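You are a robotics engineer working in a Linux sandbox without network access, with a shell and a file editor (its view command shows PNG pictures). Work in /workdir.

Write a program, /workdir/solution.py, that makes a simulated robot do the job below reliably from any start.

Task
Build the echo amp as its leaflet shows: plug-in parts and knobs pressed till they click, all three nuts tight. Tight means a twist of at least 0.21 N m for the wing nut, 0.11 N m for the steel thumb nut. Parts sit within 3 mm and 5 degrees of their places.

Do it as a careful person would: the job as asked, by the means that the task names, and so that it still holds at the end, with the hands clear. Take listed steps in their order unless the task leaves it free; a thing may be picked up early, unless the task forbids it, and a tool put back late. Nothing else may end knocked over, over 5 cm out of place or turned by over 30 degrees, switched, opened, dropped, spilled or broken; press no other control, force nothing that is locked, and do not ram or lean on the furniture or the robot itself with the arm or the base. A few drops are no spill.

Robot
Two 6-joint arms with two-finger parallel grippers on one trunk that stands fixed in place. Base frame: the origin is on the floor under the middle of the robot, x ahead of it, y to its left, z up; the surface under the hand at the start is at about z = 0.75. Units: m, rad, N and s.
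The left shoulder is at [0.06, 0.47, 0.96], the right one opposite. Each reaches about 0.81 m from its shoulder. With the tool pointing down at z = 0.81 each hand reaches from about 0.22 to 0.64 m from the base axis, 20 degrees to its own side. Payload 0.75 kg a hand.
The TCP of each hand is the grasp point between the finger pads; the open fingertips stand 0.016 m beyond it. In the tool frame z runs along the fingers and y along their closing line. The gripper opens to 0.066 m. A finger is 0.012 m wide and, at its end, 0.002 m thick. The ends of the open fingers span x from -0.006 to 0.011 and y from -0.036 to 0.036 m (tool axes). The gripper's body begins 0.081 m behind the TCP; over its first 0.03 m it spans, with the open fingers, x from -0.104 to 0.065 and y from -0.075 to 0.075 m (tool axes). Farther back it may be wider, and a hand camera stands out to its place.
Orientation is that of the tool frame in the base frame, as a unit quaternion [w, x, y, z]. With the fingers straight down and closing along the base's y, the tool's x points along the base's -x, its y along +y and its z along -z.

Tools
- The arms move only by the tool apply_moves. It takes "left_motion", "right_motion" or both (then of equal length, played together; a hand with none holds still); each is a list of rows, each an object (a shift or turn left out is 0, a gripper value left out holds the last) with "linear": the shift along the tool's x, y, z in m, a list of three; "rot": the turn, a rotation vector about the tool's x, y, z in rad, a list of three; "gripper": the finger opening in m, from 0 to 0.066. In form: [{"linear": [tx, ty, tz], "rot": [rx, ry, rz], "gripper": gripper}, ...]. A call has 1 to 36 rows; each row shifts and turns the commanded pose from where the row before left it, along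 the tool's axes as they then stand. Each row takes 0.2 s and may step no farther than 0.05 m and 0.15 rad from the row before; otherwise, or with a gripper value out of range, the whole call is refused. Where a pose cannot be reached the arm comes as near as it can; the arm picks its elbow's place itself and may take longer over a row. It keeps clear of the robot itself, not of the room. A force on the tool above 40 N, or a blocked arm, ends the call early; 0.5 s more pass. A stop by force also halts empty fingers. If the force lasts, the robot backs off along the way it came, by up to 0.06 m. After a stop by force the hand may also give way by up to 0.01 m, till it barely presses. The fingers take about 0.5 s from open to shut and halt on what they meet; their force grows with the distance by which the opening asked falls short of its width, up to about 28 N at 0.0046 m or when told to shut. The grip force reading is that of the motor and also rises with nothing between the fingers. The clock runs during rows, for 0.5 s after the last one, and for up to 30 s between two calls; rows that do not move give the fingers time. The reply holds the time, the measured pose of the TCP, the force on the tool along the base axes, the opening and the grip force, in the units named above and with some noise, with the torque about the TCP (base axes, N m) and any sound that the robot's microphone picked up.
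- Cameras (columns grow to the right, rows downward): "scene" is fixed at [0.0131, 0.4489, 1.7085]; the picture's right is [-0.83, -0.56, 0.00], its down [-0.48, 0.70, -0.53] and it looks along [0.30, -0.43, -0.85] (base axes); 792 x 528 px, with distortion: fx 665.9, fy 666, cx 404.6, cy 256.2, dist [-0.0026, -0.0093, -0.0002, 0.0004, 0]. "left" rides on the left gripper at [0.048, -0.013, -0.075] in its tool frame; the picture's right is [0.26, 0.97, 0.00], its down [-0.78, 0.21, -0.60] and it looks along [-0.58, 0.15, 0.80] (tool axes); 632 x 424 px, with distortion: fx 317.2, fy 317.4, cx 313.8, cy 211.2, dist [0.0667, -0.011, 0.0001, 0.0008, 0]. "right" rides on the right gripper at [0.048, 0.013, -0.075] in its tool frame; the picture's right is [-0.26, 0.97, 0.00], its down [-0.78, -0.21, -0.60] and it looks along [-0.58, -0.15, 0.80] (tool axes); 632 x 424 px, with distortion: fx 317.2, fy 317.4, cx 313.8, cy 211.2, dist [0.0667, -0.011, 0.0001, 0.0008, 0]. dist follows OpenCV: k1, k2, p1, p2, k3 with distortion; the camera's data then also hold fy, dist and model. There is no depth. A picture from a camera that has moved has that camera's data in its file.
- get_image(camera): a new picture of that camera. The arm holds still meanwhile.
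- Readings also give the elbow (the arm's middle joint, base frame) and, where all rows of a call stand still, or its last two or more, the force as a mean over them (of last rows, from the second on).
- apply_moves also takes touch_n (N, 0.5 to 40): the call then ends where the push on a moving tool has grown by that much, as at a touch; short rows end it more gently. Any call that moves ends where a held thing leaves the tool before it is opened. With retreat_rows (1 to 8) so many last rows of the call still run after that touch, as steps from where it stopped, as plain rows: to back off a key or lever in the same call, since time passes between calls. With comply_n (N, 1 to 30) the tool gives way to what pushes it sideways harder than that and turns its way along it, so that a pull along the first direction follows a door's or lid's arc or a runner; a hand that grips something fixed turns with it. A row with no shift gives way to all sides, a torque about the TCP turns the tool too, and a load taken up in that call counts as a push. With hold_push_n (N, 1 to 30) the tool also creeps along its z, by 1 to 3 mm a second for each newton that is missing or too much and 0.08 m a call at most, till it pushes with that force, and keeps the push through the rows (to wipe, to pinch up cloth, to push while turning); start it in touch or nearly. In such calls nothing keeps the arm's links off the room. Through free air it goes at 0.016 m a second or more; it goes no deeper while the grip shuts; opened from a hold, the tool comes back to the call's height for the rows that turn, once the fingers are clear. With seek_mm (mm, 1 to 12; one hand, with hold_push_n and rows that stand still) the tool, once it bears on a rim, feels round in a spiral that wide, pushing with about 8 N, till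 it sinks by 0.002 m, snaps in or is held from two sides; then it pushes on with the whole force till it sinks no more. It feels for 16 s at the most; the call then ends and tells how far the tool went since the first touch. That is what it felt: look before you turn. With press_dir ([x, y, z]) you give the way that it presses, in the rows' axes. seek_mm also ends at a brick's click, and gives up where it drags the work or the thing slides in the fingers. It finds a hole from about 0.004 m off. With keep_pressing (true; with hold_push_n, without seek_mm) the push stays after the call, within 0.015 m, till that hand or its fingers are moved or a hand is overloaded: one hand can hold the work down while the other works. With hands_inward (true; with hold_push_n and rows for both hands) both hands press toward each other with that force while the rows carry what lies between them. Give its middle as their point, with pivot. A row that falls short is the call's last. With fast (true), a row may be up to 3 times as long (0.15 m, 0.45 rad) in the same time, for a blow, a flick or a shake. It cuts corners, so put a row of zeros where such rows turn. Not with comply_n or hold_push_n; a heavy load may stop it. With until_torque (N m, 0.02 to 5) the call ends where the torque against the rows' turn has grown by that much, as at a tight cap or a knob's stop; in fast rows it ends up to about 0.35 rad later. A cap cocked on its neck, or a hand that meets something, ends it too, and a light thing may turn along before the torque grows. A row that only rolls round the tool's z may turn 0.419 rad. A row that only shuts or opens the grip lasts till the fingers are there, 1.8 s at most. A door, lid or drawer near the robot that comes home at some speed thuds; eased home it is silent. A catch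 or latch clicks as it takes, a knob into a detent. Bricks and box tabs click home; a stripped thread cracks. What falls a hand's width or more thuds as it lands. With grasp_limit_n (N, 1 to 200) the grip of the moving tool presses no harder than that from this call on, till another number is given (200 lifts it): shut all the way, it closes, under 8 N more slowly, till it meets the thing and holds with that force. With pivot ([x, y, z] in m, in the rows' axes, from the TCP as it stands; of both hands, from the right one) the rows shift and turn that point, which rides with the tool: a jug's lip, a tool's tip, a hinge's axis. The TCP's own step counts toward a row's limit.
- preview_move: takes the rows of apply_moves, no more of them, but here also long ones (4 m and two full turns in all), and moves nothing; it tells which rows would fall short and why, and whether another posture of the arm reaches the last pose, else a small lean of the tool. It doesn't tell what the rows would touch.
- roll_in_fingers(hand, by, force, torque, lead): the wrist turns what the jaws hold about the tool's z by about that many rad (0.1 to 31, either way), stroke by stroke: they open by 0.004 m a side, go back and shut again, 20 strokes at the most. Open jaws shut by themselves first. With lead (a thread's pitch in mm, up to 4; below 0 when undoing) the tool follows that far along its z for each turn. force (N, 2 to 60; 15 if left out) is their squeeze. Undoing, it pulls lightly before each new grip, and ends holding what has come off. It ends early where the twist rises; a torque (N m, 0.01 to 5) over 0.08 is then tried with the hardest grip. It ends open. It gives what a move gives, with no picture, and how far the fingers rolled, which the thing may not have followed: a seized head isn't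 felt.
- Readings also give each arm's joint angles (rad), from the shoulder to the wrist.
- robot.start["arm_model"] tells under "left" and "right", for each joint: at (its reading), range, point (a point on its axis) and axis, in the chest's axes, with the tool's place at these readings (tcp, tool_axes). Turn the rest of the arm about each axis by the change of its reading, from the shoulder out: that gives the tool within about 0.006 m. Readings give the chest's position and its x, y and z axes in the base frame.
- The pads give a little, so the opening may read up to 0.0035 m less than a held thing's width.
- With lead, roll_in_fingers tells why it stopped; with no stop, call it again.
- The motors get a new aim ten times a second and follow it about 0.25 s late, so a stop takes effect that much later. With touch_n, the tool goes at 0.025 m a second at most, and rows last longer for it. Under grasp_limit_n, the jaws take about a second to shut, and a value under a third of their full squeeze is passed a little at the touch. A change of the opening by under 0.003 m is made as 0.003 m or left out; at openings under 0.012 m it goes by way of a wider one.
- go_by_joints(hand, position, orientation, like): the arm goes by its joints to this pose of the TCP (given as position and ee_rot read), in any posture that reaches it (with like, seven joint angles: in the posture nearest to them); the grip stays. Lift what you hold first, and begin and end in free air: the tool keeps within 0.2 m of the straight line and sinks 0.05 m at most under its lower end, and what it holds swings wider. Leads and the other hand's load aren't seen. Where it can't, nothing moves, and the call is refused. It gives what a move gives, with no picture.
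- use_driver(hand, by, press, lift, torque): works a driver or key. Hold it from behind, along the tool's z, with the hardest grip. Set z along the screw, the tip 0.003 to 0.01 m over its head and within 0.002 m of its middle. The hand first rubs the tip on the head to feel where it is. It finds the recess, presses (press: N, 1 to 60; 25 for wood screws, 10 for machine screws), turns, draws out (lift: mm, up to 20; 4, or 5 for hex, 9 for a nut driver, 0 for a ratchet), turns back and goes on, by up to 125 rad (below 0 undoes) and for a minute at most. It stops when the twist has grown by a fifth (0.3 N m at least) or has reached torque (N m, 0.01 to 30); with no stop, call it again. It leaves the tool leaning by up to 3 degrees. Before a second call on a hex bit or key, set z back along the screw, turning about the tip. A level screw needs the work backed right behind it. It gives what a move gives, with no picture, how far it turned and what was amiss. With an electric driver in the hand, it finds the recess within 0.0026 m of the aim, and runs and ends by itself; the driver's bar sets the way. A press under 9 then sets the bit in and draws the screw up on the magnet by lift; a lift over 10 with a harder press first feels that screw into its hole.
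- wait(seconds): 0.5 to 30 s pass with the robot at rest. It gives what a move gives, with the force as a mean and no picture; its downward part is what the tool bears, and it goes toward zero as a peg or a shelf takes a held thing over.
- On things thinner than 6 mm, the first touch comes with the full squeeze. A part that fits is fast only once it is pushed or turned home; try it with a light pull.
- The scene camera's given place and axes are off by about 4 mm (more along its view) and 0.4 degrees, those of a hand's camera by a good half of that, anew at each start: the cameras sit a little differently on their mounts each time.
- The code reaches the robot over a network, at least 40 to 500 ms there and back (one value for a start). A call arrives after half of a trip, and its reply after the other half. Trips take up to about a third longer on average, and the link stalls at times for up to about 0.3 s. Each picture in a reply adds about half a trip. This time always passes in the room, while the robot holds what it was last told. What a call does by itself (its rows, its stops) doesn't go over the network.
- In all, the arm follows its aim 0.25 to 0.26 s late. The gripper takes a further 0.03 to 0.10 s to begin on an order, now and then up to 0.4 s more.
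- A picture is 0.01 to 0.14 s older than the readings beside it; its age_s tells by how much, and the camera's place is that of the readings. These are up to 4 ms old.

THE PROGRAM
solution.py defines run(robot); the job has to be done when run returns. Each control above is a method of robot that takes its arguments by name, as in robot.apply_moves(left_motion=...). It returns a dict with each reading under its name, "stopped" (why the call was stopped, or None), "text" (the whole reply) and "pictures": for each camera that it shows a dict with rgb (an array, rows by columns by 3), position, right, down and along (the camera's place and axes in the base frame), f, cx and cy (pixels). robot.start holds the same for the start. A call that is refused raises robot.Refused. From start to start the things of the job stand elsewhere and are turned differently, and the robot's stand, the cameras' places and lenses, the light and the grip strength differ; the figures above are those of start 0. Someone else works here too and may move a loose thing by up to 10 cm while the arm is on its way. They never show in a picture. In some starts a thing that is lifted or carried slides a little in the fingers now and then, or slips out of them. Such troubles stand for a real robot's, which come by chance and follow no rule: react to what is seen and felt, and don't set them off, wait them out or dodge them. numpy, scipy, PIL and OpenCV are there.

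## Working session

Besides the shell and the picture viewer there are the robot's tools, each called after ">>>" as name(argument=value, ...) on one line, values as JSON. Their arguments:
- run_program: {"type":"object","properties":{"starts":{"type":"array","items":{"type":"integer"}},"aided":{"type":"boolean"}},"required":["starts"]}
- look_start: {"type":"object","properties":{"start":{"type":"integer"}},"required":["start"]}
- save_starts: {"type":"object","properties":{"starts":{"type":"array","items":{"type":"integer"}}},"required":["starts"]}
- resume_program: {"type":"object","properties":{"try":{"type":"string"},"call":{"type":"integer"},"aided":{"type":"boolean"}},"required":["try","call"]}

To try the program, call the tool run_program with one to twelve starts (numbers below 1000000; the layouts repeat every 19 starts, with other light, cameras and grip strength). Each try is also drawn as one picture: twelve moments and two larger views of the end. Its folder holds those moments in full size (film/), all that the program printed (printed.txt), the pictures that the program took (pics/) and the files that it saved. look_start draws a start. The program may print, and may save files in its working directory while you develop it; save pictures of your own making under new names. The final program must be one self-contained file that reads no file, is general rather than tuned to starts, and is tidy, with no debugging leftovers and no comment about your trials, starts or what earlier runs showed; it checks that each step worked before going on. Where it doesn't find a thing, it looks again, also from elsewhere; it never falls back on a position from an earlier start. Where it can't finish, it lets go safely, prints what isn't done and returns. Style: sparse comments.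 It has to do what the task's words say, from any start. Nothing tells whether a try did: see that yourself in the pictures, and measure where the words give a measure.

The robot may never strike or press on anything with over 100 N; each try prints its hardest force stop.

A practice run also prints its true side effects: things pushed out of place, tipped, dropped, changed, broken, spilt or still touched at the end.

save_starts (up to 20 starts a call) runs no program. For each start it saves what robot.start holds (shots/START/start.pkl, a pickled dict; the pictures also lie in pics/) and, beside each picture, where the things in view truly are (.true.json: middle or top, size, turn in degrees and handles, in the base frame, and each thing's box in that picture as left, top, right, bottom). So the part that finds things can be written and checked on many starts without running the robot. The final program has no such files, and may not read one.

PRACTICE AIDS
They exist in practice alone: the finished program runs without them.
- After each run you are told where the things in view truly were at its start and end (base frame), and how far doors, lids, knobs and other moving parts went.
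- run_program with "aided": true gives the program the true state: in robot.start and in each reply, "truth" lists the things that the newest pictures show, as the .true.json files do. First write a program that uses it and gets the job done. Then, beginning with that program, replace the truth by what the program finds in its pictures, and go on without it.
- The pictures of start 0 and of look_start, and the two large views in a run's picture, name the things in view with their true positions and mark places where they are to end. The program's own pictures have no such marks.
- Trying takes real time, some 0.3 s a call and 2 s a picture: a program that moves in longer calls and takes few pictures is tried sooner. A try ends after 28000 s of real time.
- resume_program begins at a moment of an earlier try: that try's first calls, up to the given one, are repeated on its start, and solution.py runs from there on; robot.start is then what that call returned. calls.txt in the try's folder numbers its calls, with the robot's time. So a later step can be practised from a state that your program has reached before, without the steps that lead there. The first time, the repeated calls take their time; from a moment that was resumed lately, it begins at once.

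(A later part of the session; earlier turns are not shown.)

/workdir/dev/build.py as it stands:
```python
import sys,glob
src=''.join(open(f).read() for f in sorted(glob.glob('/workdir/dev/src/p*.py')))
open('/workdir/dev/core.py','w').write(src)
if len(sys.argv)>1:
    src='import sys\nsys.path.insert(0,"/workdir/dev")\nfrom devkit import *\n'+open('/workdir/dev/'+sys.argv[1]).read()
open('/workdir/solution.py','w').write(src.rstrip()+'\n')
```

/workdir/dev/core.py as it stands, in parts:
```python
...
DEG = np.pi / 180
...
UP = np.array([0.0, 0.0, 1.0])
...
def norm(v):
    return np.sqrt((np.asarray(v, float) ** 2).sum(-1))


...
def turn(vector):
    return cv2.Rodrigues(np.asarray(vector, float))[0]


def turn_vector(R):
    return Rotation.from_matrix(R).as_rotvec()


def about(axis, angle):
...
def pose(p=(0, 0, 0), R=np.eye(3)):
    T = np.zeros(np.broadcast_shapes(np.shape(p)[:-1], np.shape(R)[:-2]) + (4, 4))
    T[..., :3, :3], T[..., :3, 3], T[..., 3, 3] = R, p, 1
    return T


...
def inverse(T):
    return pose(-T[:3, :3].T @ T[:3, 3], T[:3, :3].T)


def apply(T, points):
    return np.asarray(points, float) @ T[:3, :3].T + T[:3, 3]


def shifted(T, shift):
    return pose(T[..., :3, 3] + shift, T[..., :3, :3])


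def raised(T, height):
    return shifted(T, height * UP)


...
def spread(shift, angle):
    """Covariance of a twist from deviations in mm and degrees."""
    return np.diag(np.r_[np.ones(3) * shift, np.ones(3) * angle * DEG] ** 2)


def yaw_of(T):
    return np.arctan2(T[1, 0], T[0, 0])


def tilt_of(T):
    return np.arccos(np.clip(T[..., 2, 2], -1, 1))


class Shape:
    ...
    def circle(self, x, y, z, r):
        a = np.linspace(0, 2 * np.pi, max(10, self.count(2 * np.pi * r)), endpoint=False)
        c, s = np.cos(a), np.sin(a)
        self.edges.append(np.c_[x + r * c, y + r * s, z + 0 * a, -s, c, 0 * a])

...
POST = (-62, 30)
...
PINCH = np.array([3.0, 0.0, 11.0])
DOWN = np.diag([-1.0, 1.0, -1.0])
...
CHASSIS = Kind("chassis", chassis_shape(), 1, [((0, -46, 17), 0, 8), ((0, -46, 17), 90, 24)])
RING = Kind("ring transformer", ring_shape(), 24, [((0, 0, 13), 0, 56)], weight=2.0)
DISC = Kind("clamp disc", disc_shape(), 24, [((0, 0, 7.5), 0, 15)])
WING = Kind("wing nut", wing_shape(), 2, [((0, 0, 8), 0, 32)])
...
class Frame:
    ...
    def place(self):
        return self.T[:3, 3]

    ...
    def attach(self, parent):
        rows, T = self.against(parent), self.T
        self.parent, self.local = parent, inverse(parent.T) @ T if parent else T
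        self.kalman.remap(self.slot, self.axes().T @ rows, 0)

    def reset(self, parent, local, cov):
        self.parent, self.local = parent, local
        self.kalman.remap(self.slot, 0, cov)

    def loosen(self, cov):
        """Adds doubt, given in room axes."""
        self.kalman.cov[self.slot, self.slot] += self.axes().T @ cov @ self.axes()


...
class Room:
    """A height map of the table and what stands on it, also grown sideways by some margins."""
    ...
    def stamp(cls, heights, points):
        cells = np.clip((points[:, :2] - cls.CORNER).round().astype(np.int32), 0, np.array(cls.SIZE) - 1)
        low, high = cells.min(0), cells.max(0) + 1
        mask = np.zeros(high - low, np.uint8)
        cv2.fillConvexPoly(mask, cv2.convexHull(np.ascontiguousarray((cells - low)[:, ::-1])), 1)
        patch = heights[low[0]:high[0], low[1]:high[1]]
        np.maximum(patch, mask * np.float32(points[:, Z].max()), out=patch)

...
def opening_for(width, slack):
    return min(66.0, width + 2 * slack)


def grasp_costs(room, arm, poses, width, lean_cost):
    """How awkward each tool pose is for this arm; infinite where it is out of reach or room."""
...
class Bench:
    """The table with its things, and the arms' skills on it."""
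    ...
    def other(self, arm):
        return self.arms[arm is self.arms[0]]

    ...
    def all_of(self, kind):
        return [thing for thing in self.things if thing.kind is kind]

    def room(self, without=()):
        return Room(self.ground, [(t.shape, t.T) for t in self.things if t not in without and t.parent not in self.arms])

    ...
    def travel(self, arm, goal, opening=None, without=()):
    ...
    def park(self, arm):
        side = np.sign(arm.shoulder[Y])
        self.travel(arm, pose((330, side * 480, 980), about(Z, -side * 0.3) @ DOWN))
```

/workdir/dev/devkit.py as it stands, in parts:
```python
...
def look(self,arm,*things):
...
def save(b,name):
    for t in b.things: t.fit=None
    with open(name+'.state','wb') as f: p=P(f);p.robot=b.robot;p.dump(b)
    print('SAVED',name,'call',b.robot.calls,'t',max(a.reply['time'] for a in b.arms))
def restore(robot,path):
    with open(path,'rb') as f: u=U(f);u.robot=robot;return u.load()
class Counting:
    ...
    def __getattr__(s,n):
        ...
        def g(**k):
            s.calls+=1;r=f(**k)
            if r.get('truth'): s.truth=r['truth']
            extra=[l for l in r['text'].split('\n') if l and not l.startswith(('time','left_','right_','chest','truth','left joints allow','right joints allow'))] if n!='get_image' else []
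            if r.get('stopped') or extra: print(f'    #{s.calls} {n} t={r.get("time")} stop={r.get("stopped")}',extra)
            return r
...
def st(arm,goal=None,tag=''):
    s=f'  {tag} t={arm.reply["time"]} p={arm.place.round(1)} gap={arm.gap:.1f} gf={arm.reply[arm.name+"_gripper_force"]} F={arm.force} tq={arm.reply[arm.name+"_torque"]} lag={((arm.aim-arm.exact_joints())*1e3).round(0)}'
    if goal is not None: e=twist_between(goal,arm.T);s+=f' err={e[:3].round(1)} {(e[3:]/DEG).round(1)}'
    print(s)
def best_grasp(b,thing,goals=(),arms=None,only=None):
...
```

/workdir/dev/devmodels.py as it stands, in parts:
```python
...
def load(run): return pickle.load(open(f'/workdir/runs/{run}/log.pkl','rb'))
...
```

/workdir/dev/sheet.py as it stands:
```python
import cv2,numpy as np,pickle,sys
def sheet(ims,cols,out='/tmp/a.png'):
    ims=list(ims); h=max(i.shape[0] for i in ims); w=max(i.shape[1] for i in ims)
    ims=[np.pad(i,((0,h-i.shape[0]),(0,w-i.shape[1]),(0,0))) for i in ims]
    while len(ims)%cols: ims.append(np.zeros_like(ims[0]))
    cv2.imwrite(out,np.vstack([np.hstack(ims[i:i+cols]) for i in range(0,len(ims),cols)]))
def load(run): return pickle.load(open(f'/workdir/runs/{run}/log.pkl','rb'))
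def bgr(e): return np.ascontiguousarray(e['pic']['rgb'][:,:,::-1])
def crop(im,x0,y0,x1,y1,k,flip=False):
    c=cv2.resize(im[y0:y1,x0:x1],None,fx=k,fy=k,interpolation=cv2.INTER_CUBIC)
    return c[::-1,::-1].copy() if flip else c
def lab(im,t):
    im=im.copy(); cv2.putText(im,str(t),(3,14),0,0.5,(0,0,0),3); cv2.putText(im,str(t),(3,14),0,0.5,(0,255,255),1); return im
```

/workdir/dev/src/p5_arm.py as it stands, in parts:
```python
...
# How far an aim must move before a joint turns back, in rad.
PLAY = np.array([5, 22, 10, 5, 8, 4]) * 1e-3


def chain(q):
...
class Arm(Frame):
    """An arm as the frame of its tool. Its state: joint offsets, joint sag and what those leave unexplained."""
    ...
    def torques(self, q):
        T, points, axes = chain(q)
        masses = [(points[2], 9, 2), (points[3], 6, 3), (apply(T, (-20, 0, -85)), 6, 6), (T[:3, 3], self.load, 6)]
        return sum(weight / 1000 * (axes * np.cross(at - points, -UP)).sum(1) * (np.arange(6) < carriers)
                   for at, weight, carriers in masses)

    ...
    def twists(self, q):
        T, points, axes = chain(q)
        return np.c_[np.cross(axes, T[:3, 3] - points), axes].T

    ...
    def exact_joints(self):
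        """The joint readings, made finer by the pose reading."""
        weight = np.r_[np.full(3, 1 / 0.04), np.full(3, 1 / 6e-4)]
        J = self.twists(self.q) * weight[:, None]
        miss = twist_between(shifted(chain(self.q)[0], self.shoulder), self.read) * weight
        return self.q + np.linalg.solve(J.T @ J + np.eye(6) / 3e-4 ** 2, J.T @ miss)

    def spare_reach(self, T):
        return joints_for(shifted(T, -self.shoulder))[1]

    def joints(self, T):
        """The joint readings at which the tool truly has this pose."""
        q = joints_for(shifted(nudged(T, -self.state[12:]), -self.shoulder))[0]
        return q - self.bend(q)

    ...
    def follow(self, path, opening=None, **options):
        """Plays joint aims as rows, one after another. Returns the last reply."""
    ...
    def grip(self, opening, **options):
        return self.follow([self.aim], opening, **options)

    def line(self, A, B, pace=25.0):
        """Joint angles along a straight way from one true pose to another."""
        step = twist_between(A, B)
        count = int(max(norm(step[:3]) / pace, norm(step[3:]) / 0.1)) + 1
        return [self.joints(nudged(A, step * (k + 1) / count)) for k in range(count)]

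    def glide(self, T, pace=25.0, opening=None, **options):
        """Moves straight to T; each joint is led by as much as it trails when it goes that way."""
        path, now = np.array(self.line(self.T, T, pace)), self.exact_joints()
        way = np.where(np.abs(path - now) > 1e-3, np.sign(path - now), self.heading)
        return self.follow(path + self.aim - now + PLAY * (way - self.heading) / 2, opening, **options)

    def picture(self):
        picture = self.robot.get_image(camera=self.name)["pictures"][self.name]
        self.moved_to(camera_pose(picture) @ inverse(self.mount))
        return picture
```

View /tmp/a.png

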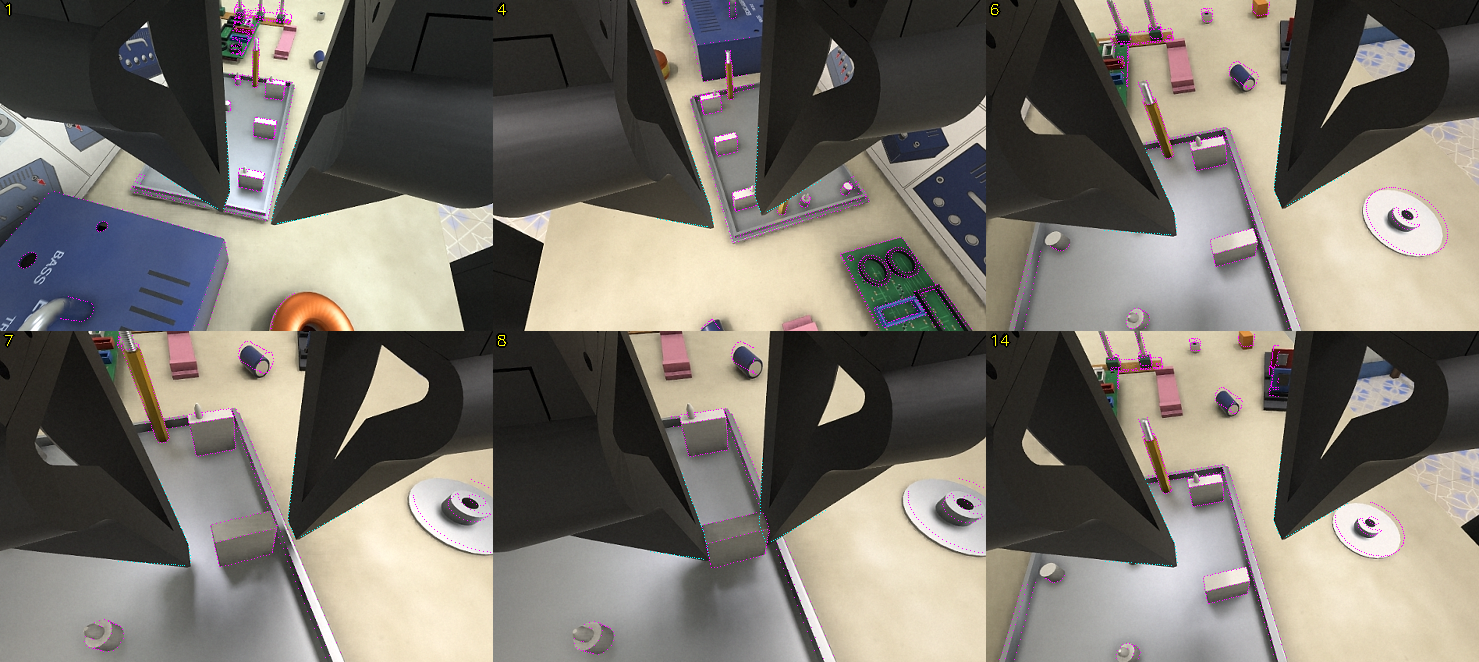

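```bash
cd /workdir/dev
cat >> src/p8_work.py <<'EOF'
    def bring(self, arm, goal, sideways, upright=1.0, tries=4, point=PINCH):
        """Corrects the tool's pose till this point of it is near enough to where it should be."""
        for _ in range(tries):
            arm.glide(goal)
            miss = apply(arm.T, point) - apply(goal, point)
            if norm(miss[:2]) < sideways and abs(miss[Z]) < upright:
                return True
        return False

    def take(self, arm, thing, grip, width, slack=6):
        self.travel(arm, raised(thing.T @ grip, 45), opening_for(width, slack))
        self.look(arm, thing)
        self.bring(arm, raised(thing.T @ grip, 14), 1.2, 3)
        self.bring(arm, thing.T @ grip, 1.2, 1.0)
        arm.grip(0)
        thing.attach(arm)
        arm.held, arm.load = thing, thing.kind.weight

    def let_go(self, arm, parent, slack=4):
        thing, arm.held, arm.load = arm.held, None, 0.0
        thing.attach(parent)
        arm.grip(opening_for(arm.gap, slack))
        arm.glide(raised(arm.T, 35))
        return thing


EOF
python3 - <<'EOF'
s=open('src/p5_arm.py').read()
s=s.replace('''PLAY = np.array([5, 22, 10, 5, 8, 4]) * 1e-3
''','''PLAY = np.array([5, 22, 10, 5, 8, 4]) * 1e-3
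STIFFNESS = np.array([43, 265, 106, 10.4, 37, 10.4]) * 1e3
''')
s=s.replace('''    def picture(self):''','''    def push(self, force, point=PINCH, rows=4):
        """Leads the joints so that this point of the tool pushes straight down, then takes the lead back."""
        wrench = np.r_[-force * UP, np.cross(self.T[:3, :3] @ point, -force * UP)]
        lead = self.twists(self.q).T @ wrench / STIFFNESS
        return self.follow(np.linspace(self.aim, self.aim + lead, rows + 1)[1:])

    def picture(self):''')
open('src/p5_arm.py','w').write(s)
s=open('devkit.py').read()
s=s.replace("'truth','left joints","'truth','stops so far','stopped in','left joints")
s+='''
_call=Arm.call
def call(self,control,**k):
    r=_call(self,control,**k)
    with open('joints.log','ab') as f: pickle.dump(dict(hand=self.name,control=control,aim=self.aim.copy(),q=self.exact_joints(),F=self.force,tq=np.array(r[self.name+'_torque']),stop=r['stopped'],t=r['time'],T=self.T,held=getattr(self.held,'name',None),gap=self.gap),f)
    return r
Arm.call=call
def resume(robot,run,name,calls):
    robot=Counting(robot,calls);b=restore(robot,glob.glob(f'/workdir/runs/{run:03d}_*/{name}.state')[0]);return robot,b
def one(b,k,i=0): return b.all_of(k)[i]
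def rel(thing,site,tag=''):
    L=inverse(site)@thing.T;print(f'  {tag} rel {L[:3,3].round(2)} rot {(turn_vector(L[:3,:3])/DEG).round(1)}')
def fetch(b,thing,site,arms=None,only=None,loose=spread(1,2)):
    c,arm,G,w,pl=best_grasp(b,thing,[site],arms,only);print('FETCH',thing.name,round(c,2),arm.name,w,'lean',round(180-tilt_of(thing.T@G)/DEG))
    if b.other(arm).place[1]*np.sign(b.other(arm).shoulder[1])<400: b.park(b.other(arm))
    b.take(arm,thing,G,w);st(arm,tag='shut');thing.loosen(loose);b.look(arm,thing)
    arm.glide(raised(arm.T,40));thing.loosen(loose);b.look(arm,thing);print('  in hand',thing.local[:3,3],'vs',inverse(G)[:3,3])
    k=thing.kind;room=b.room([thing])
    S=k.turns[grasp_costs(room,arm,site@k.turns@G,w,1.).argmin()]
    return arm,S
def lower(b,arm,base,local,entry,tol=.4,past=2):
    thing=arm.held;goal=lambda h:raised(base.T@local@inverse(thing.local),h)
    b.travel(arm,goal(entry+18));b.look(arm,base,thing)
    arm.glide(goal(entry+4));b.look(arm,base,thing)
    ok=b.bring(arm,goal(entry+3),tol,1.5,8,thing.local[:3,3]);rel(thing,base.T@local,f'over {ok}')
    arm.glide(goal(-past),3);rel(thing,base.T@local,'down');st(arm)
    thing.loosen(spread(.5,1));b.look(arm,base,thing);rel(thing,base.T@local,'seen')
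'''
open('devkit.py','w').write(s)
EOF
cat > e2.py <<'EOF'
def run(robot):
    robot,b=resume(robot,11,'cal',20);L,R=b.arms
    ch=one(b,CHASSIS)
    c,arm,G,w,_=best_grasp(b,ch,[shifted(ch.T,(-58,0,0))],[R])
    b.take(arm,ch,G,w);goal=shifted(arm.T,(-58,0,0))
    for i in range(4): arm.glide(goal,6);st(arm,goal)
    arm.follow([arm.exact_joints()]);b.let_go(arm,None,8)
    T=ch.T;ch.reset(None,pose((T[0,3],T[1,3],751),about(Z,yaw_of(T))),np.diag(np.r_[2,2,1,.1*DEG,.1*DEG,2*DEG]**2));b.look(arm,ch);print(ch.place)
    save(b,'dragged')
    for k,z,entry in((RING,2,44),(DISC,28,18)):
        t=one(b,k);local=pose((*POST,z))
        arm,S=fetch(b,t,ch.T@local);lower(b,arm,ch,local@S,entry)
        b.let_go(arm,ch);t.loosen(spread(1,1));b.look(arm,ch,t);rel(t,ch.T@local@S,'left')
        save(b,k.name.split()[-1])
    t=one(b,WING);local=pose((*POST,37))
    arm,S=fetch(b,t,ch.T@local,only=lambda g:g==0);lower(b,arm,ch,local@S,9)
    save(b,'wing_on')
EOF
python3 build.py e2.py
```

```text
(no output)
```

>>> resume_program(try="011_start0", call=20)

```text
start 0: the program ran to its end; ended at 163 s after 105 calls; force stops 0; side effects: am wing is still touched; picture: runs/012_start0/film.png
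truly, at the start (base frame, m): amplifier chassis middle [0.466, -0.03, 0.786], turned -88.0 degrees; ring transformer middle [0.346, 0.15, 0.763], turned -51.0 degrees; clamp disc middle [0.307, -0.032, 0.754], turned -39.0 degrees; main board middle [0.513, -0.228, 0.764], turned -90.0 degrees; tone board middle [0.512, -0.314, 0.772], turned 0.0 degrees; amplifier hood middle [0.488, 0.214, 0.795], turned 89.0 degrees; wing nut middle [0.394, 0.392, 0.757], turned -120.0 degrees; capacitor middle [0.454, -0.504, 0.758], turned 93.0 degrees; capacitor middle [0.373, -0.202, 0.758], turned 28.0 degrees; heat sink middle [0.578, -0.266, 0.757], turned -21.0 degrees; relay middle [0.313, -0.348, 0.758], turned 6.0 degrees; blue player module middle [0.311, -0.207, 0.769], turned -108.0 degrees; red radio module middle [0.297, -0.25, 0.769], turned -108.0 degrees; flat fuse middle [0.597, -0.384, 0.753], turned 28.0 degrees; steel thumb nut middle [0.325, -0.513, 0.755], turned -107.0 degrees; steel thumb nut middle [0.387, -0.346, 0.755], turned -18.0 degrees
truly, at the end (base frame, m): amplifier chassis middle [0.406, -0.028, 0.786], turned -90.0 degrees; ring transformer middle [0.435, 0.035, 0.77], turned -120.0 degrees; clamp disc middle [0.392, -0.004, 0.77], turned -116.0 degrees; main board middle [0.513, -0.228, 0.764], turned -90.0 degrees; tone board middle [0.512, -0.314, 0.772], turned 0.0 degrees; amplifier hood middle [0.488, 0.214, 0.795], turned 89.0 degrees; wing nut middle [0.441, 0.039, 0.809], turned -88.0 degrees; capacitor middle [0.454, -0.504, 0.758], turned 93.0 degrees; capacitor middle [0.373, -0.202, 0.758], turned 28.0 degrees; heat sink middle [0.578, -0.266, 0.757], turned -21.0 degrees; relay middle [0.313, -0.348, 0.758], turned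 6.0 degrees; blue player module middle [0.311, -0.207, 0.769], turned -108.0 degrees; red radio module middle [0.297, -0.25, 0.769], turned -108.0 degrees; flat fuse middle [0.597, -0.384, 0.753], turned 28.0 degrees; steel thumb nut middle [0.325, -0.513, 0.755], turned -107.0 degrees; steel thumb nut middle [0.387, -0.346, 0.755], turned -18.0 degrees
, 0.0] lag=[  3.  -7.  19.  -6. -17.   3.]
  v7 l | chassis ok 0.91/448 d=[ 0.2  0.6 -0.1] 0.1 | ring transformer ok 0.56/37 d=[-0.1 -0.  -0.1] 0.9
  seen rel [0.01 0.47 0.86] rot [-0.6 -0.7  0.8]
  v8 l | chassis ok 0.92/514 d=[-0.1 -0.1 -0. ] 0.0 | ring transformer ok 0.72/54 d=[-0.7 -0.3  1.8] 3.2
  left rel [0.55 0.01 2.72] rot [ 2.6 -0.3  0.7]
SAVED transformer call 67 t 92.9
FETCH clamp disc 0.25 left 15 lean 0
  v9 l | clamp disc ok 0.69/87 d=[ 1.6  1.2 -1.8] 0.2
  shut t=104.1 p=[306.3 -29.3 769.7] gap=14.6 gf=28.0 F=[  6.7 -10.1  -0.3] tq=[-0.06, -0.13, -0.02] lag=[ -3. -33.  16. -11.  -6.   1.]
  v10 l | clamp disc NO 0.37/38 d=[ 0.  0. -0.] 0.0
  v11 l | clamp disc NO 0.45/50 d=[ 0. -0.  0.] 0.0
  in hand [ 2.32  0.2  20.35] vs [ 3.   0.  18.5]
  v12 l | chassis ok 0.96/310 d=[ 0.1 -0.4  0.1] 0.0 | clamp disc NO 0.54/59 d=[ 0.  0. -0.] 0.0
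  v13 l | chassis ok 0.91/231 d=[0.1 0.1 0. ] 0.0 | clamp disc NO 0.47/53 d=[ 0. -0.  0.] 0.0
  over False rel [-0.   -0.54 21.27] rot [ 0.1  0.1 -0.5]
  down rel [16.35  1.75 10.24] rot [ 1.4 -2.4  0.1]
   t=127.9 p=[433.9  21.3 811.2] gap=14.6 gf=27.8 F=[ 1.2 -5.9 17.7] tq=[0.28, 0.15, 0.0] lag=[26. 30. 44.  7. -6. -5.]
  v14 l | chassis ok 0.88/238 d=[0.1 0.1 0.1] 0.0 | clamp disc ok 0.61/60 d=[ 0.4  1.7 -2.6] 4.5
  seen rel [14.69  2.59  7.39] rot [-1.7  0.7  0.2]
  v15 l | chassis ok 0.92/255 d=[-0.2 -0.2 -0. ] 0.0 | clamp disc NO 0.18/24 d=[ 0. -0.  0.] 0.0
  left rel [14.62  2.65  7.38] rot [-1.7  0.7  0.2]
SAVED disc call 99 t 130.4
FETCH wing nut inf left 32 lean 0
  v16 l | wing nut ok 0.91/116 d=[ 0.3 -0.9 -0.1] 0.2
  shut t=145.0 p=[397.7 389.2 769.6] gap=31.0 gf=28.3 F=[ 0.8 -0.6  3.4] tq=[0.09, 0.06, -0.03] lag=[  4.   5.  10.  27.  -3. -22.]
  v17 l | wing nut ok 0.91/121 d=[ 0.7 -0.  -0.4] 1.5
  v18 l | wing nut ok 0.95/124 d=[ 0.3 -0.1 -0.5] 0.6
  in hand [ 3.19  0.32 20.4 ] vs [ 3.  0. 19.]
  v19 l | chassis ok 0.92/258 d=[-0.2 -0.8 -0.1] 0.1 | wing nut ok 0.94/124 d=[-0. -0. -0.] 0.8
  v20 l | chassis ok 0.88/204 d=[-0.   0.2 -0.1] 0.1 | wing nut ok 0.94/114 d=[-0. -0. -0.] 0.2
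  over False rel [-16.75  25.24  22.37] rot [ 1.5 -0.4  2.5]
  down rel [-3.89  8.98  9.77] rot [ 0.7 -0.4  0.5]
   t=162.9 p=[444.2  38.3 820.1] gap=31.0 gf=27.4 F=[-4.5  8.9 11.6] tq=[0.21, 0.13, 0.0] lag=[-19.  10.  34.  -6. -21.  -9.]
  v21 l | chassis ok 0.69/135 d=[ 1.  -0.3  0.5] 0.1 | wing nut ok 0.94/119 d=[-0.1 -0.   0.2] 0.7
  seen rel [-4.13  7.9   9.39] rot [ 0.  -0.4  0.5]
SAVED wing_on call 125 t 162.9
```

```bash
cd /workdir; head -24 runs/012_start0/printed.txt | cut -c1-220; python3 - <<'EOF'
import pickle,numpy as np
np.set_printoptions(precision=1,suppress=True,linewidth=170)
f=open('runs/012_start0/joints.log','rb');L=[]
while 1:
    try:L.append(pickle.load(f))
    except EOFError:break
for e in L:
    if 110<e['t']<129: print(e['t'],e['T'][:3,3],(e['q']*1e3),(e['aim']-e['q'])*1e3)
EOF
python3 dev/show.py 12 f 3 6 8 10 13 17
```

```text
  v0 r | chassis ok 0.93/450 d=[-1.5 -0.8 -1.5] 0.5
   t=45.5 p=[380.5 -42.  785.9] gap=23.9 gf=27.9 F=[15.6 13.7 -0.6] tq=[-0.15, 0.0, -0.01] lag=[ 34. -33.  19.  11.  -8.  -2.] err=[17.6 -9.9  0.4] [-0.1 -0.3 -1.7]
   t=47.0 p=[368.2 -38.2 786.2] gap=23.9 gf=28.3 F=[14.2 12.4  0.1] tq=[-0.28, 0.06, -0.15] lag=[ 48. -23.   1.  17.   5. -12.] err=[ 5.2 -6.1  0.7] [ 0.2 -0.2 -1.5]
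   t=48.1 p=[356.6 -30.2 786.2] gap=23.9 gf=27.9 F=[ -6.2 -17.8   1.1] tq=[0.15, -0.32, -0.21] lag=[ 38.  -1.  -5.  12.  -3. -25.] err=[-6.3  1.9  0.6] [-0.5  0.5 -0.1]
   t=49.1 p=[357.  -29.6 786.2] gap=23.9 gf=28.0 F=[-3.2 -6.6  7.2] tq=[-0.16, 0.33, -0.32] lag=[ 22.  -2.   9.   6. -24. -32.] err=[-5.9  2.6  0.7] [-0.5  0.3  0.1]
  v1 r | chassis ok 0.87/428 d=[ 1.4 -0.1  0.6] 1.2
[403.6  -28.17 751.49]
SAVED dragged call 36 t 52.1
FETCH ring transformer 0.19 left 56 lean 0
  v2 l | ring transformer ok 0.66/46 d=[-0.2 -0.2  0. ] 0.1
  shut t=71.7 p=[342.7 147.8 773.2] gap=55.5 gf=28.5 F=[-4.3  6.   3.7] tq=[-0.04, -0.08, -0.04] lag=[-2.  3.  2.  2. -1. -5.]
  v3 l | ring transformer NO 0.47/35 d=[0. 0. 0.] 0.0
  v4 l | ring transformer NO 0.52/36 d=[0. 0. 0.] 0.0
  in hand [ 3.8  0.6 23.2] vs [ 3.  0. 24.]
  v5 l | chassis ok 0.93/303 d=[ 0.7 -0.1  0.6] 0.1 | ring transformer ok 0.61/42 d=[ 1.1  0.2 -1.3] 0.6
  v6 l | chassis ok 0.92/345 d=[0.1 0.  0. ] 0.0 | ring transformer ok 0.64/45 d=[-0.  -0.  -0.1] 0.2
  over False rel [-0.24 -0.68 45.92] rot [-0.1  0.2  0. ]
  down rel [0.44 0.18 1.31] rot [-0.3 -0.3  0.2]
   t=89.7 p=[428.6  36.2 779.7] gap=55.5 gf=28.6 F=[-7.6  7.1  2.7] tq=[0.34, 0.15, 0.0] lag=[  3.  -7.  19.  -6. -17.   3.]
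  v7 l | chassis ok 0.91/448 d=[ 0.2  0.6 -0.1] 0.1 | ring transformer ok 0.56/37 d=[-0.1 -0.  -0.1] 0.9
  seen rel [0.01 0.47 0.86] rot [-0.6 -0.7  0.8]
  v8 l | chassis ok 0.92/514 d=[-0.1 -0.1 -0. ] 0.0 | ring transformer ok 0.72/54 d=[-0.7 -0.3  1.8] 3.2
  left rel [0.55 0.01 2.72] rot [ 2.6 -0.3  0.7]
SAVED transformer call 67 t 92.9
113.8 [400.8  14.9 852. ] [ -925.4   895.1   839.3     8.9  1406.2 -1171.1] [  6.5  -4.9  16.3  -2.4 -13.1  -7.3]
117.1 [432.2  32.9 844. ] [ -860.8   926.4   806.3     3.   1400.7 -2431.2] [  3.9  -3.3  30.7   1.7 -21.1  -8. ]
118.2 [429.6  39.7 823.1] [ -857.    923.5   883.      3.   1336.8 -2438.4] [  2.2  13.2   8.1   8.4  -6.9 -10.1]
119.3 [430.9  40.6 808.5] [ -858.6   963.4   855.5    16.1  1344.2 -2445.5] [-2.4 13.3 -6.4  2.1  5.6 -5.4]
120.2 [431.1  40.3 812.7] [ -854.9   963.    841.8     5.2  1361.3 -2443.2] [ -0.  -29.9   2.4  -2.2  -8.2   1.4]
121.0 [431.4  30.9 836.1] [ -865.1   916.6   852.5     5.   1342.3 -2438.4] [  2.5 -26.5  10.6  -1.3 -11.   -0.5]
121.9 [433.8  36.  828.5] [ -855.3   932.    848.3     2.8  1349.4 -2440.2] [ 5.4  5.2  3.3  1.7 -5.  -4.6]
122.8 [434.2  37.5 822.9] [ -855.5   935.8   859.8    10.   1336.4 -2442.1] [-1.6 11.   4.6  2.5 -2.2 -2.7]
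123.9 [430.9  36.5 822.7] [ -859.4   945.7   841.4     5.   1360.6 -2442.1] [-4.8  7.   4.4 -1.6 -7.6  3.3]
124.7 [431.5  35.5 822.2] [ -859.    940.5   853.3     2.9  1342.5 -2433.1] [  1.7 -13.9  12.3   1.3 -11.    0.1]
125.6 [431.7  36.7 822.4] [ -858.9   939.8   853.8     7.3  1346.4 -2432.9] [  8.1   9.9  -0.2   4.7  -2.2 -11.1]
127.9 [433.9  21.3 811.2] [ -870.2   973.2   827.6    -1.9  1292.  -2450.4] [25.8 30.2 44.1  7.5 -5.5 -4.9]
```

View /tmp/a.png

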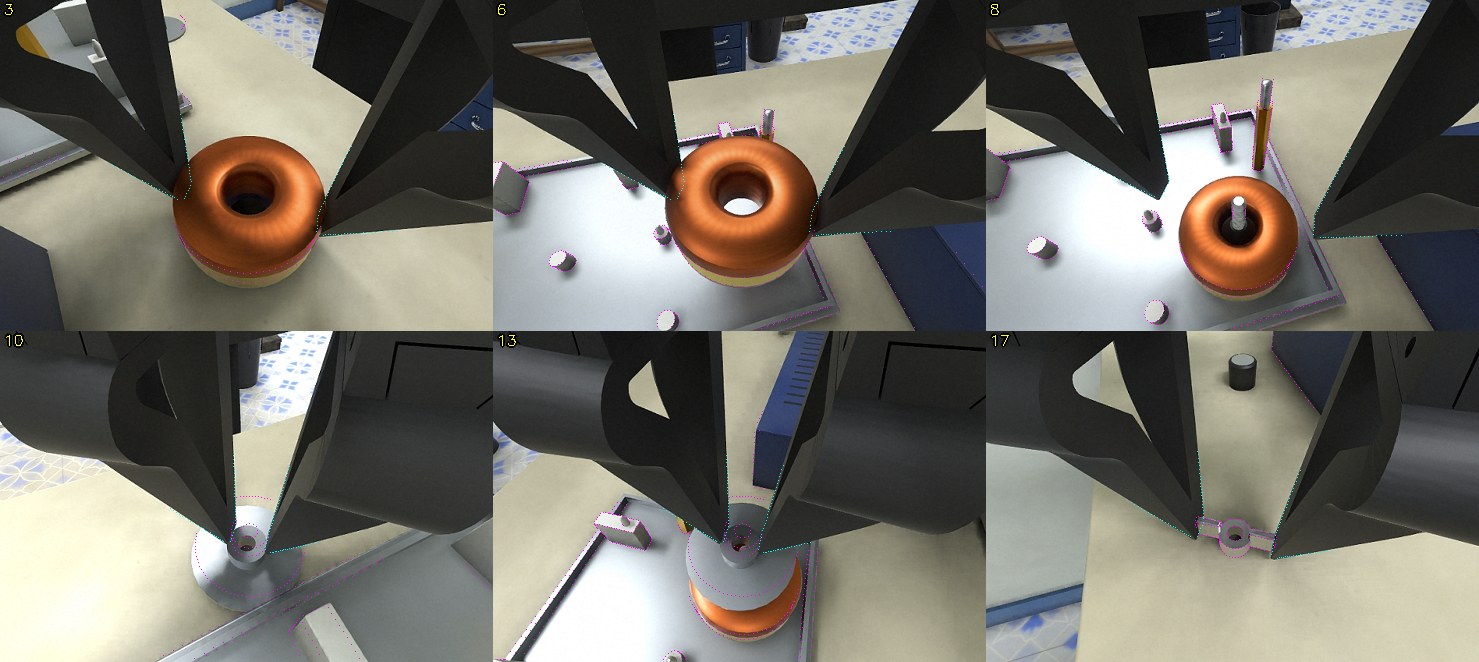

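```bash
cd /workdir/dev; cat > e3.py <<'EOF'
def run(robot):
    robot=Counting(robot);b=Bench(robot);L,R=b.arms
    Room.stamp(b.ground,np.array([(x,y,1100) for x in (560,700) for y in (-300,400)]))
    rng=np.random.default_rng(int(abs(L.q[0])*1e4));log=[]
    for a in(R,L):
        b.park(b.other(a));s=np.sign(a.shoulder[1])
        for k in range(6):
            while 1:
                T=pose((rng.uniform(270,430),s*rng.uniform(-40,450 if k%2 else 60),rng.uniform(885,900)),turn(rng.normal(size=3)*[.2,.2,0])@about(Z,rng.uniform(-3,3))@DOWN)
                if a.spare_reach(T)>25: break
            b.travel(a,T);q0=a.aim.copy()
            for i in range(11):
                d=rng.normal(size=6)*[.015,.02,.025,.03,.03,.03]*(1 if i%2 else .5);before=a.q.copy();aim0=a.aim.copy();n=int(rng.choice([1,3,6]))
                a.follow(np.linspace(a.aim,q0+d,n+1)[1:])
                log.append(dict(h=a.name,q0=before,q=a.exact_joints(),aim0=aim0,aim=a.aim.copy(),n=n,tq=a.torques(a.q),F=a.force,M=np.array(a.reply[a.name+'_torque']),J=a.twists(a.q)))
    pickle.dump(log,open('lag.pkl','wb'))
EOF
python3 build.py e3.py
```

```text
(no output)
```

>>> run_program(starts=[0,19])

```text
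start 0: the program ran to its end; ended at 260 s after 149 calls; force stops 0; side effects: none; picture: runs/013_start0/film.png
truly, at the start (base frame, m): amplifier chassis middle [0.466, -0.03, 0.786], turned -88.0 degrees; ring transformer middle [0.346, 0.15, 0.763], turned -51.0 degrees; clamp disc middle [0.307, -0.032, 0.754], turned -39.0 degrees; main board middle [0.513, -0.228, 0.764], turned -90.0 degrees; tone board middle [0.512, -0.314, 0.772], turned 0.0 degrees; amplifier hood middle [0.488, 0.214, 0.795], turned 89.0 degrees; wing nut middle [0.394, 0.392, 0.757], turned -120.0 degrees; capacitor middle [0.454, -0.504, 0.758], turned 93.0 degrees; capacitor middle [0.373, -0.202, 0.758], turned 28.0 degrees; heat sink middle [0.578, -0.266, 0.757], turned -21.0 degrees; relay middle [0.313, -0.348, 0.758], turned 6.0 degrees; blue player module middle [0.311, -0.207, 0.769], turned -108.0 degrees; red radio module middle [0.297, -0.25, 0.769], turned -108.0 degrees; flat fuse middle [0.597, -0.384, 0.753], turned 28.0 degrees; steel thumb nut middle [0.325, -0.513, 0.755], turned -107.0 degrees; steel thumb nut middle [0.387, -0.346, 0.755], turned -18.0 degrees
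truly, at the end (base frame, m): amplifier chassis middle [0.466, -0.03, 0.786], turned -88.0 degrees; ring transformer middle [0.346, 0.15, 0.763], turned -51.0 degrees; clamp disc middle [0.307, -0.032, 0.754], turned -39.0 degrees; main board middle [0.513, -0.228, 0.764], turned -90.0 degrees; tone board middle [0.512, -0.314, 0.772], turned 0.0 degrees; amplifier hood middle [0.488, 0.214, 0.795], turned 89.0 degrees; wing nut middle [0.394, 0.392, 0.757], turned -120.0 degrees; capacitor middle [0.454, -0.504, 0.758], turned 93.0 degrees; capacitor middle [0.373, -0.202, 0.758], turned 28.0 degrees; heat sink middle [0.578, -0.266, 0.757], turned -21.0 degrees; relay middle [0.313, -0.348, 0.758], turned 6.0 degrees; blue player module middle [0.311, -0.207, 0.769], turned -108.0 degrees; red radio module middle [0.297, -0.25, 0.769], turned -108.0 degrees; flat fuse middle [0.597, -0.384, 0.753], turned 28.0 degrees; steel thumb nut middle [0.325, -0.513, 0.755], turned -107.0 degrees; steel thumb nut middle [0.387, -0.346, 0.755], turned -18.0 degrees

start 19: the program ran to its end; ended at 256 s after 147 calls; force stops 0; side effects: none; picture: runs/013_start19/film.png
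truly, at the start (base frame, m): amplifier chassis middle [0.466, -0.03, 0.786], turned -88.0 degrees; ring transformer middle [0.346, 0.15, 0.763], turned -51.0 degrees; clamp disc middle [0.307, -0.032, 0.754], turned -39.0 degrees; main board middle [0.513, -0.228, 0.764], turned -90.0 degrees; tone board middle [0.512, -0.314, 0.772], turned 0.0 degrees; amplifier hood middle [0.488, 0.214, 0.795], turned 89.0 degrees; wing nut middle [0.394, 0.392, 0.757], turned -120.0 degrees; capacitor middle [0.454, -0.504, 0.758], turned 93.0 degrees; capacitor middle [0.373, -0.202, 0.758], turned 28.0 degrees; heat sink middle [0.578, -0.266, 0.757], turned -21.0 degrees; relay middle [0.313, -0.348, 0.758], turned 6.0 degrees; blue player module middle [0.311, -0.207, 0.769], turned -108.0 degrees; red radio module middle [0.297, -0.25, 0.769], turned -108.0 degrees; flat fuse middle [0.597, -0.384, 0.753], turned 28.0 degrees; steel thumb nut middle [0.325, -0.513, 0.755], turned -107.0 degrees; steel thumb nut middle [0.387, -0.346, 0.755], turned -18.0 degrees
truly, at the end (base frame, m): amplifier chassis middle [0.466, -0.03, 0.786], turned -88.0 degrees; ring transformer middle [0.346, 0.15, 0.763], turned -51.0 degrees; clamp disc middle [0.307, -0.032, 0.754], turned -39.0 degrees; main board middle [0.513, -0.228, 0.764], turned -90.0 degrees; tone board middle [0.512, -0.314, 0.772], turned 0.0 degrees; amplifier hood middle [0.488, 0.214, 0.795], turned 89.0 degrees; wing nut middle [0.394, 0.392, 0.757], turned -120.0 degrees; capacitor middle [0.454, -0.504, 0.758], turned 93.0 degrees; capacitor middle [0.373, -0.202, 0.758], turned 28.0 degrees; heat sink middle [0.578, -0.266, 0.757], turned -21.0 degrees; relay middle [0.313, -0.348, 0.758], turned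 6.0 degrees; blue player module middle [0.311, -0.207, 0.769], turned -108.0 degrees; red radio module middle [0.297, -0.25, 0.769], turned -108.0 degrees; flat fuse middle [0.597, -0.384, 0.753], turned 28.0 degrees; steel thumb nut middle [0.325, -0.513, 0.755], turned -107.0 degrees; steel thumb nut middle [0.387, -0.346, 0.755], turned -18.0 degrees
```

```bash
cd /workdir; python3 -c "import matplotlib; print(matplotlib.__version__)"; cat > dev/plot.py <<'EOF'
import cv2,numpy as np
def plot(series,xl,yl,title='',w=370,h=290):
    im=np.full((h,w,3),255,np.uint8);f=lambda x,y:(int((x-xl[0])/(xl[1]-xl[0])*(w-1)),int((yl[1]-y)/(yl[1]-yl[0])*(h-1)))
    for ax,l in enumerate((xl,yl)):
        st=10**np.floor(np.log10((l[1]-l[0])/2.5));st*=2 if (l[1]-l[0])/st>12 else 1
        for v in np.arange(np.ceil(l[0]/st)*st,l[1],st):
            a,b=((v,yl[0]),(v,yl[1])) if ax==0 else((xl[0],v),(xl[1],v))
            cv2.line(im,f(*a),f(*b),(120,120,120) if abs(v)<1e-9 else(225,225,225),1);p=f(*a);cv2.putText(im,f'{v:.3g}',(p[0]+1,p[1]-2),0,.33,(0,0,0),1)
    for (x,y),c in zip(series,[(255,0,0),(0,0,255),(0,160,0),(0,160,255),(200,0,200),(120,120,120)]):
        for a,b in zip(x,y): cv2.circle(im,f(np.clip(a,*xl),np.clip(b,*yl)),2,c,-1)
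    cv2.putText(im,title,(40,12),0,.45,(0,0,0),1);cv2.rectangle(im,(0,0),(w-1,h-1),(0,0,0));return im
EOF
cat > /tmp/t.py <<'EOF'
import sys;sys.path.insert(0,'/workdir/dev')
import pickle,numpy as np
from plot import plot;from sheet import sheet
np.set_printoptions(precision=2,suppress=True,linewidth=170)
D=[(e,k*2+(e['h']=='left')) for k,r in enumerate(('013_start0','013_start19')) for e in pickle.load(open(f'/workdir/runs/{r}/lag.pkl','rb'))]
g=np.array([k for e,k in D]);A=lambda n:np.array([e[n] for e,k in D])
lag=(A('aim')-A('q'))*1e3;need=(A('aim')-A('q0'))*1e3;tq=A('tq');mv=(A('q')-A('q0'))*1e3
tau=np.einsum('nij,ni->nj',A('J'),np.c_[A('F')/1000,A('M')])
ims=[]
for j in range(6): ims.append(plot([(need[g==k,j],lag[g==k,j]) for k in range(4)],(-70,70),(-40,30) if j in(1,2) else(-20,20),f'j{j} lag vs aim-q0'))
for j in (1,2,3,4): ims.append(plot([(tq[(g==k)&(abs(mv[:,j])>4),j],lag[(g==k)&(abs(mv[:,j])>4),j]) for k in range(4)],(tq[:,j].min(),tq[:,j].max()),(-40,30) if j in(1,2) else(-20,20),f'j{j} lag vs gravity'))
for j in (0,1,2,3,4,5): ims.append(plot([(lag[g==k,j],tau[g==k,j]) for k in range(4)],(-30,30),np.array([-1,1])*[1.5,9,4,.5,1,.5][j],f'j{j} tau vs lag'))
sheet(ims,4)
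EOF
python3 /tmp/t.py
```

```text
Traceback (most recent call last):
  File "<string>", line 1, in <module>
    import matplotlib; print(matplotlib.__version__)
    ^^^^^^^^^^^^^^^^^
ModuleNotFoundError: No module named 'matplotlib'
```

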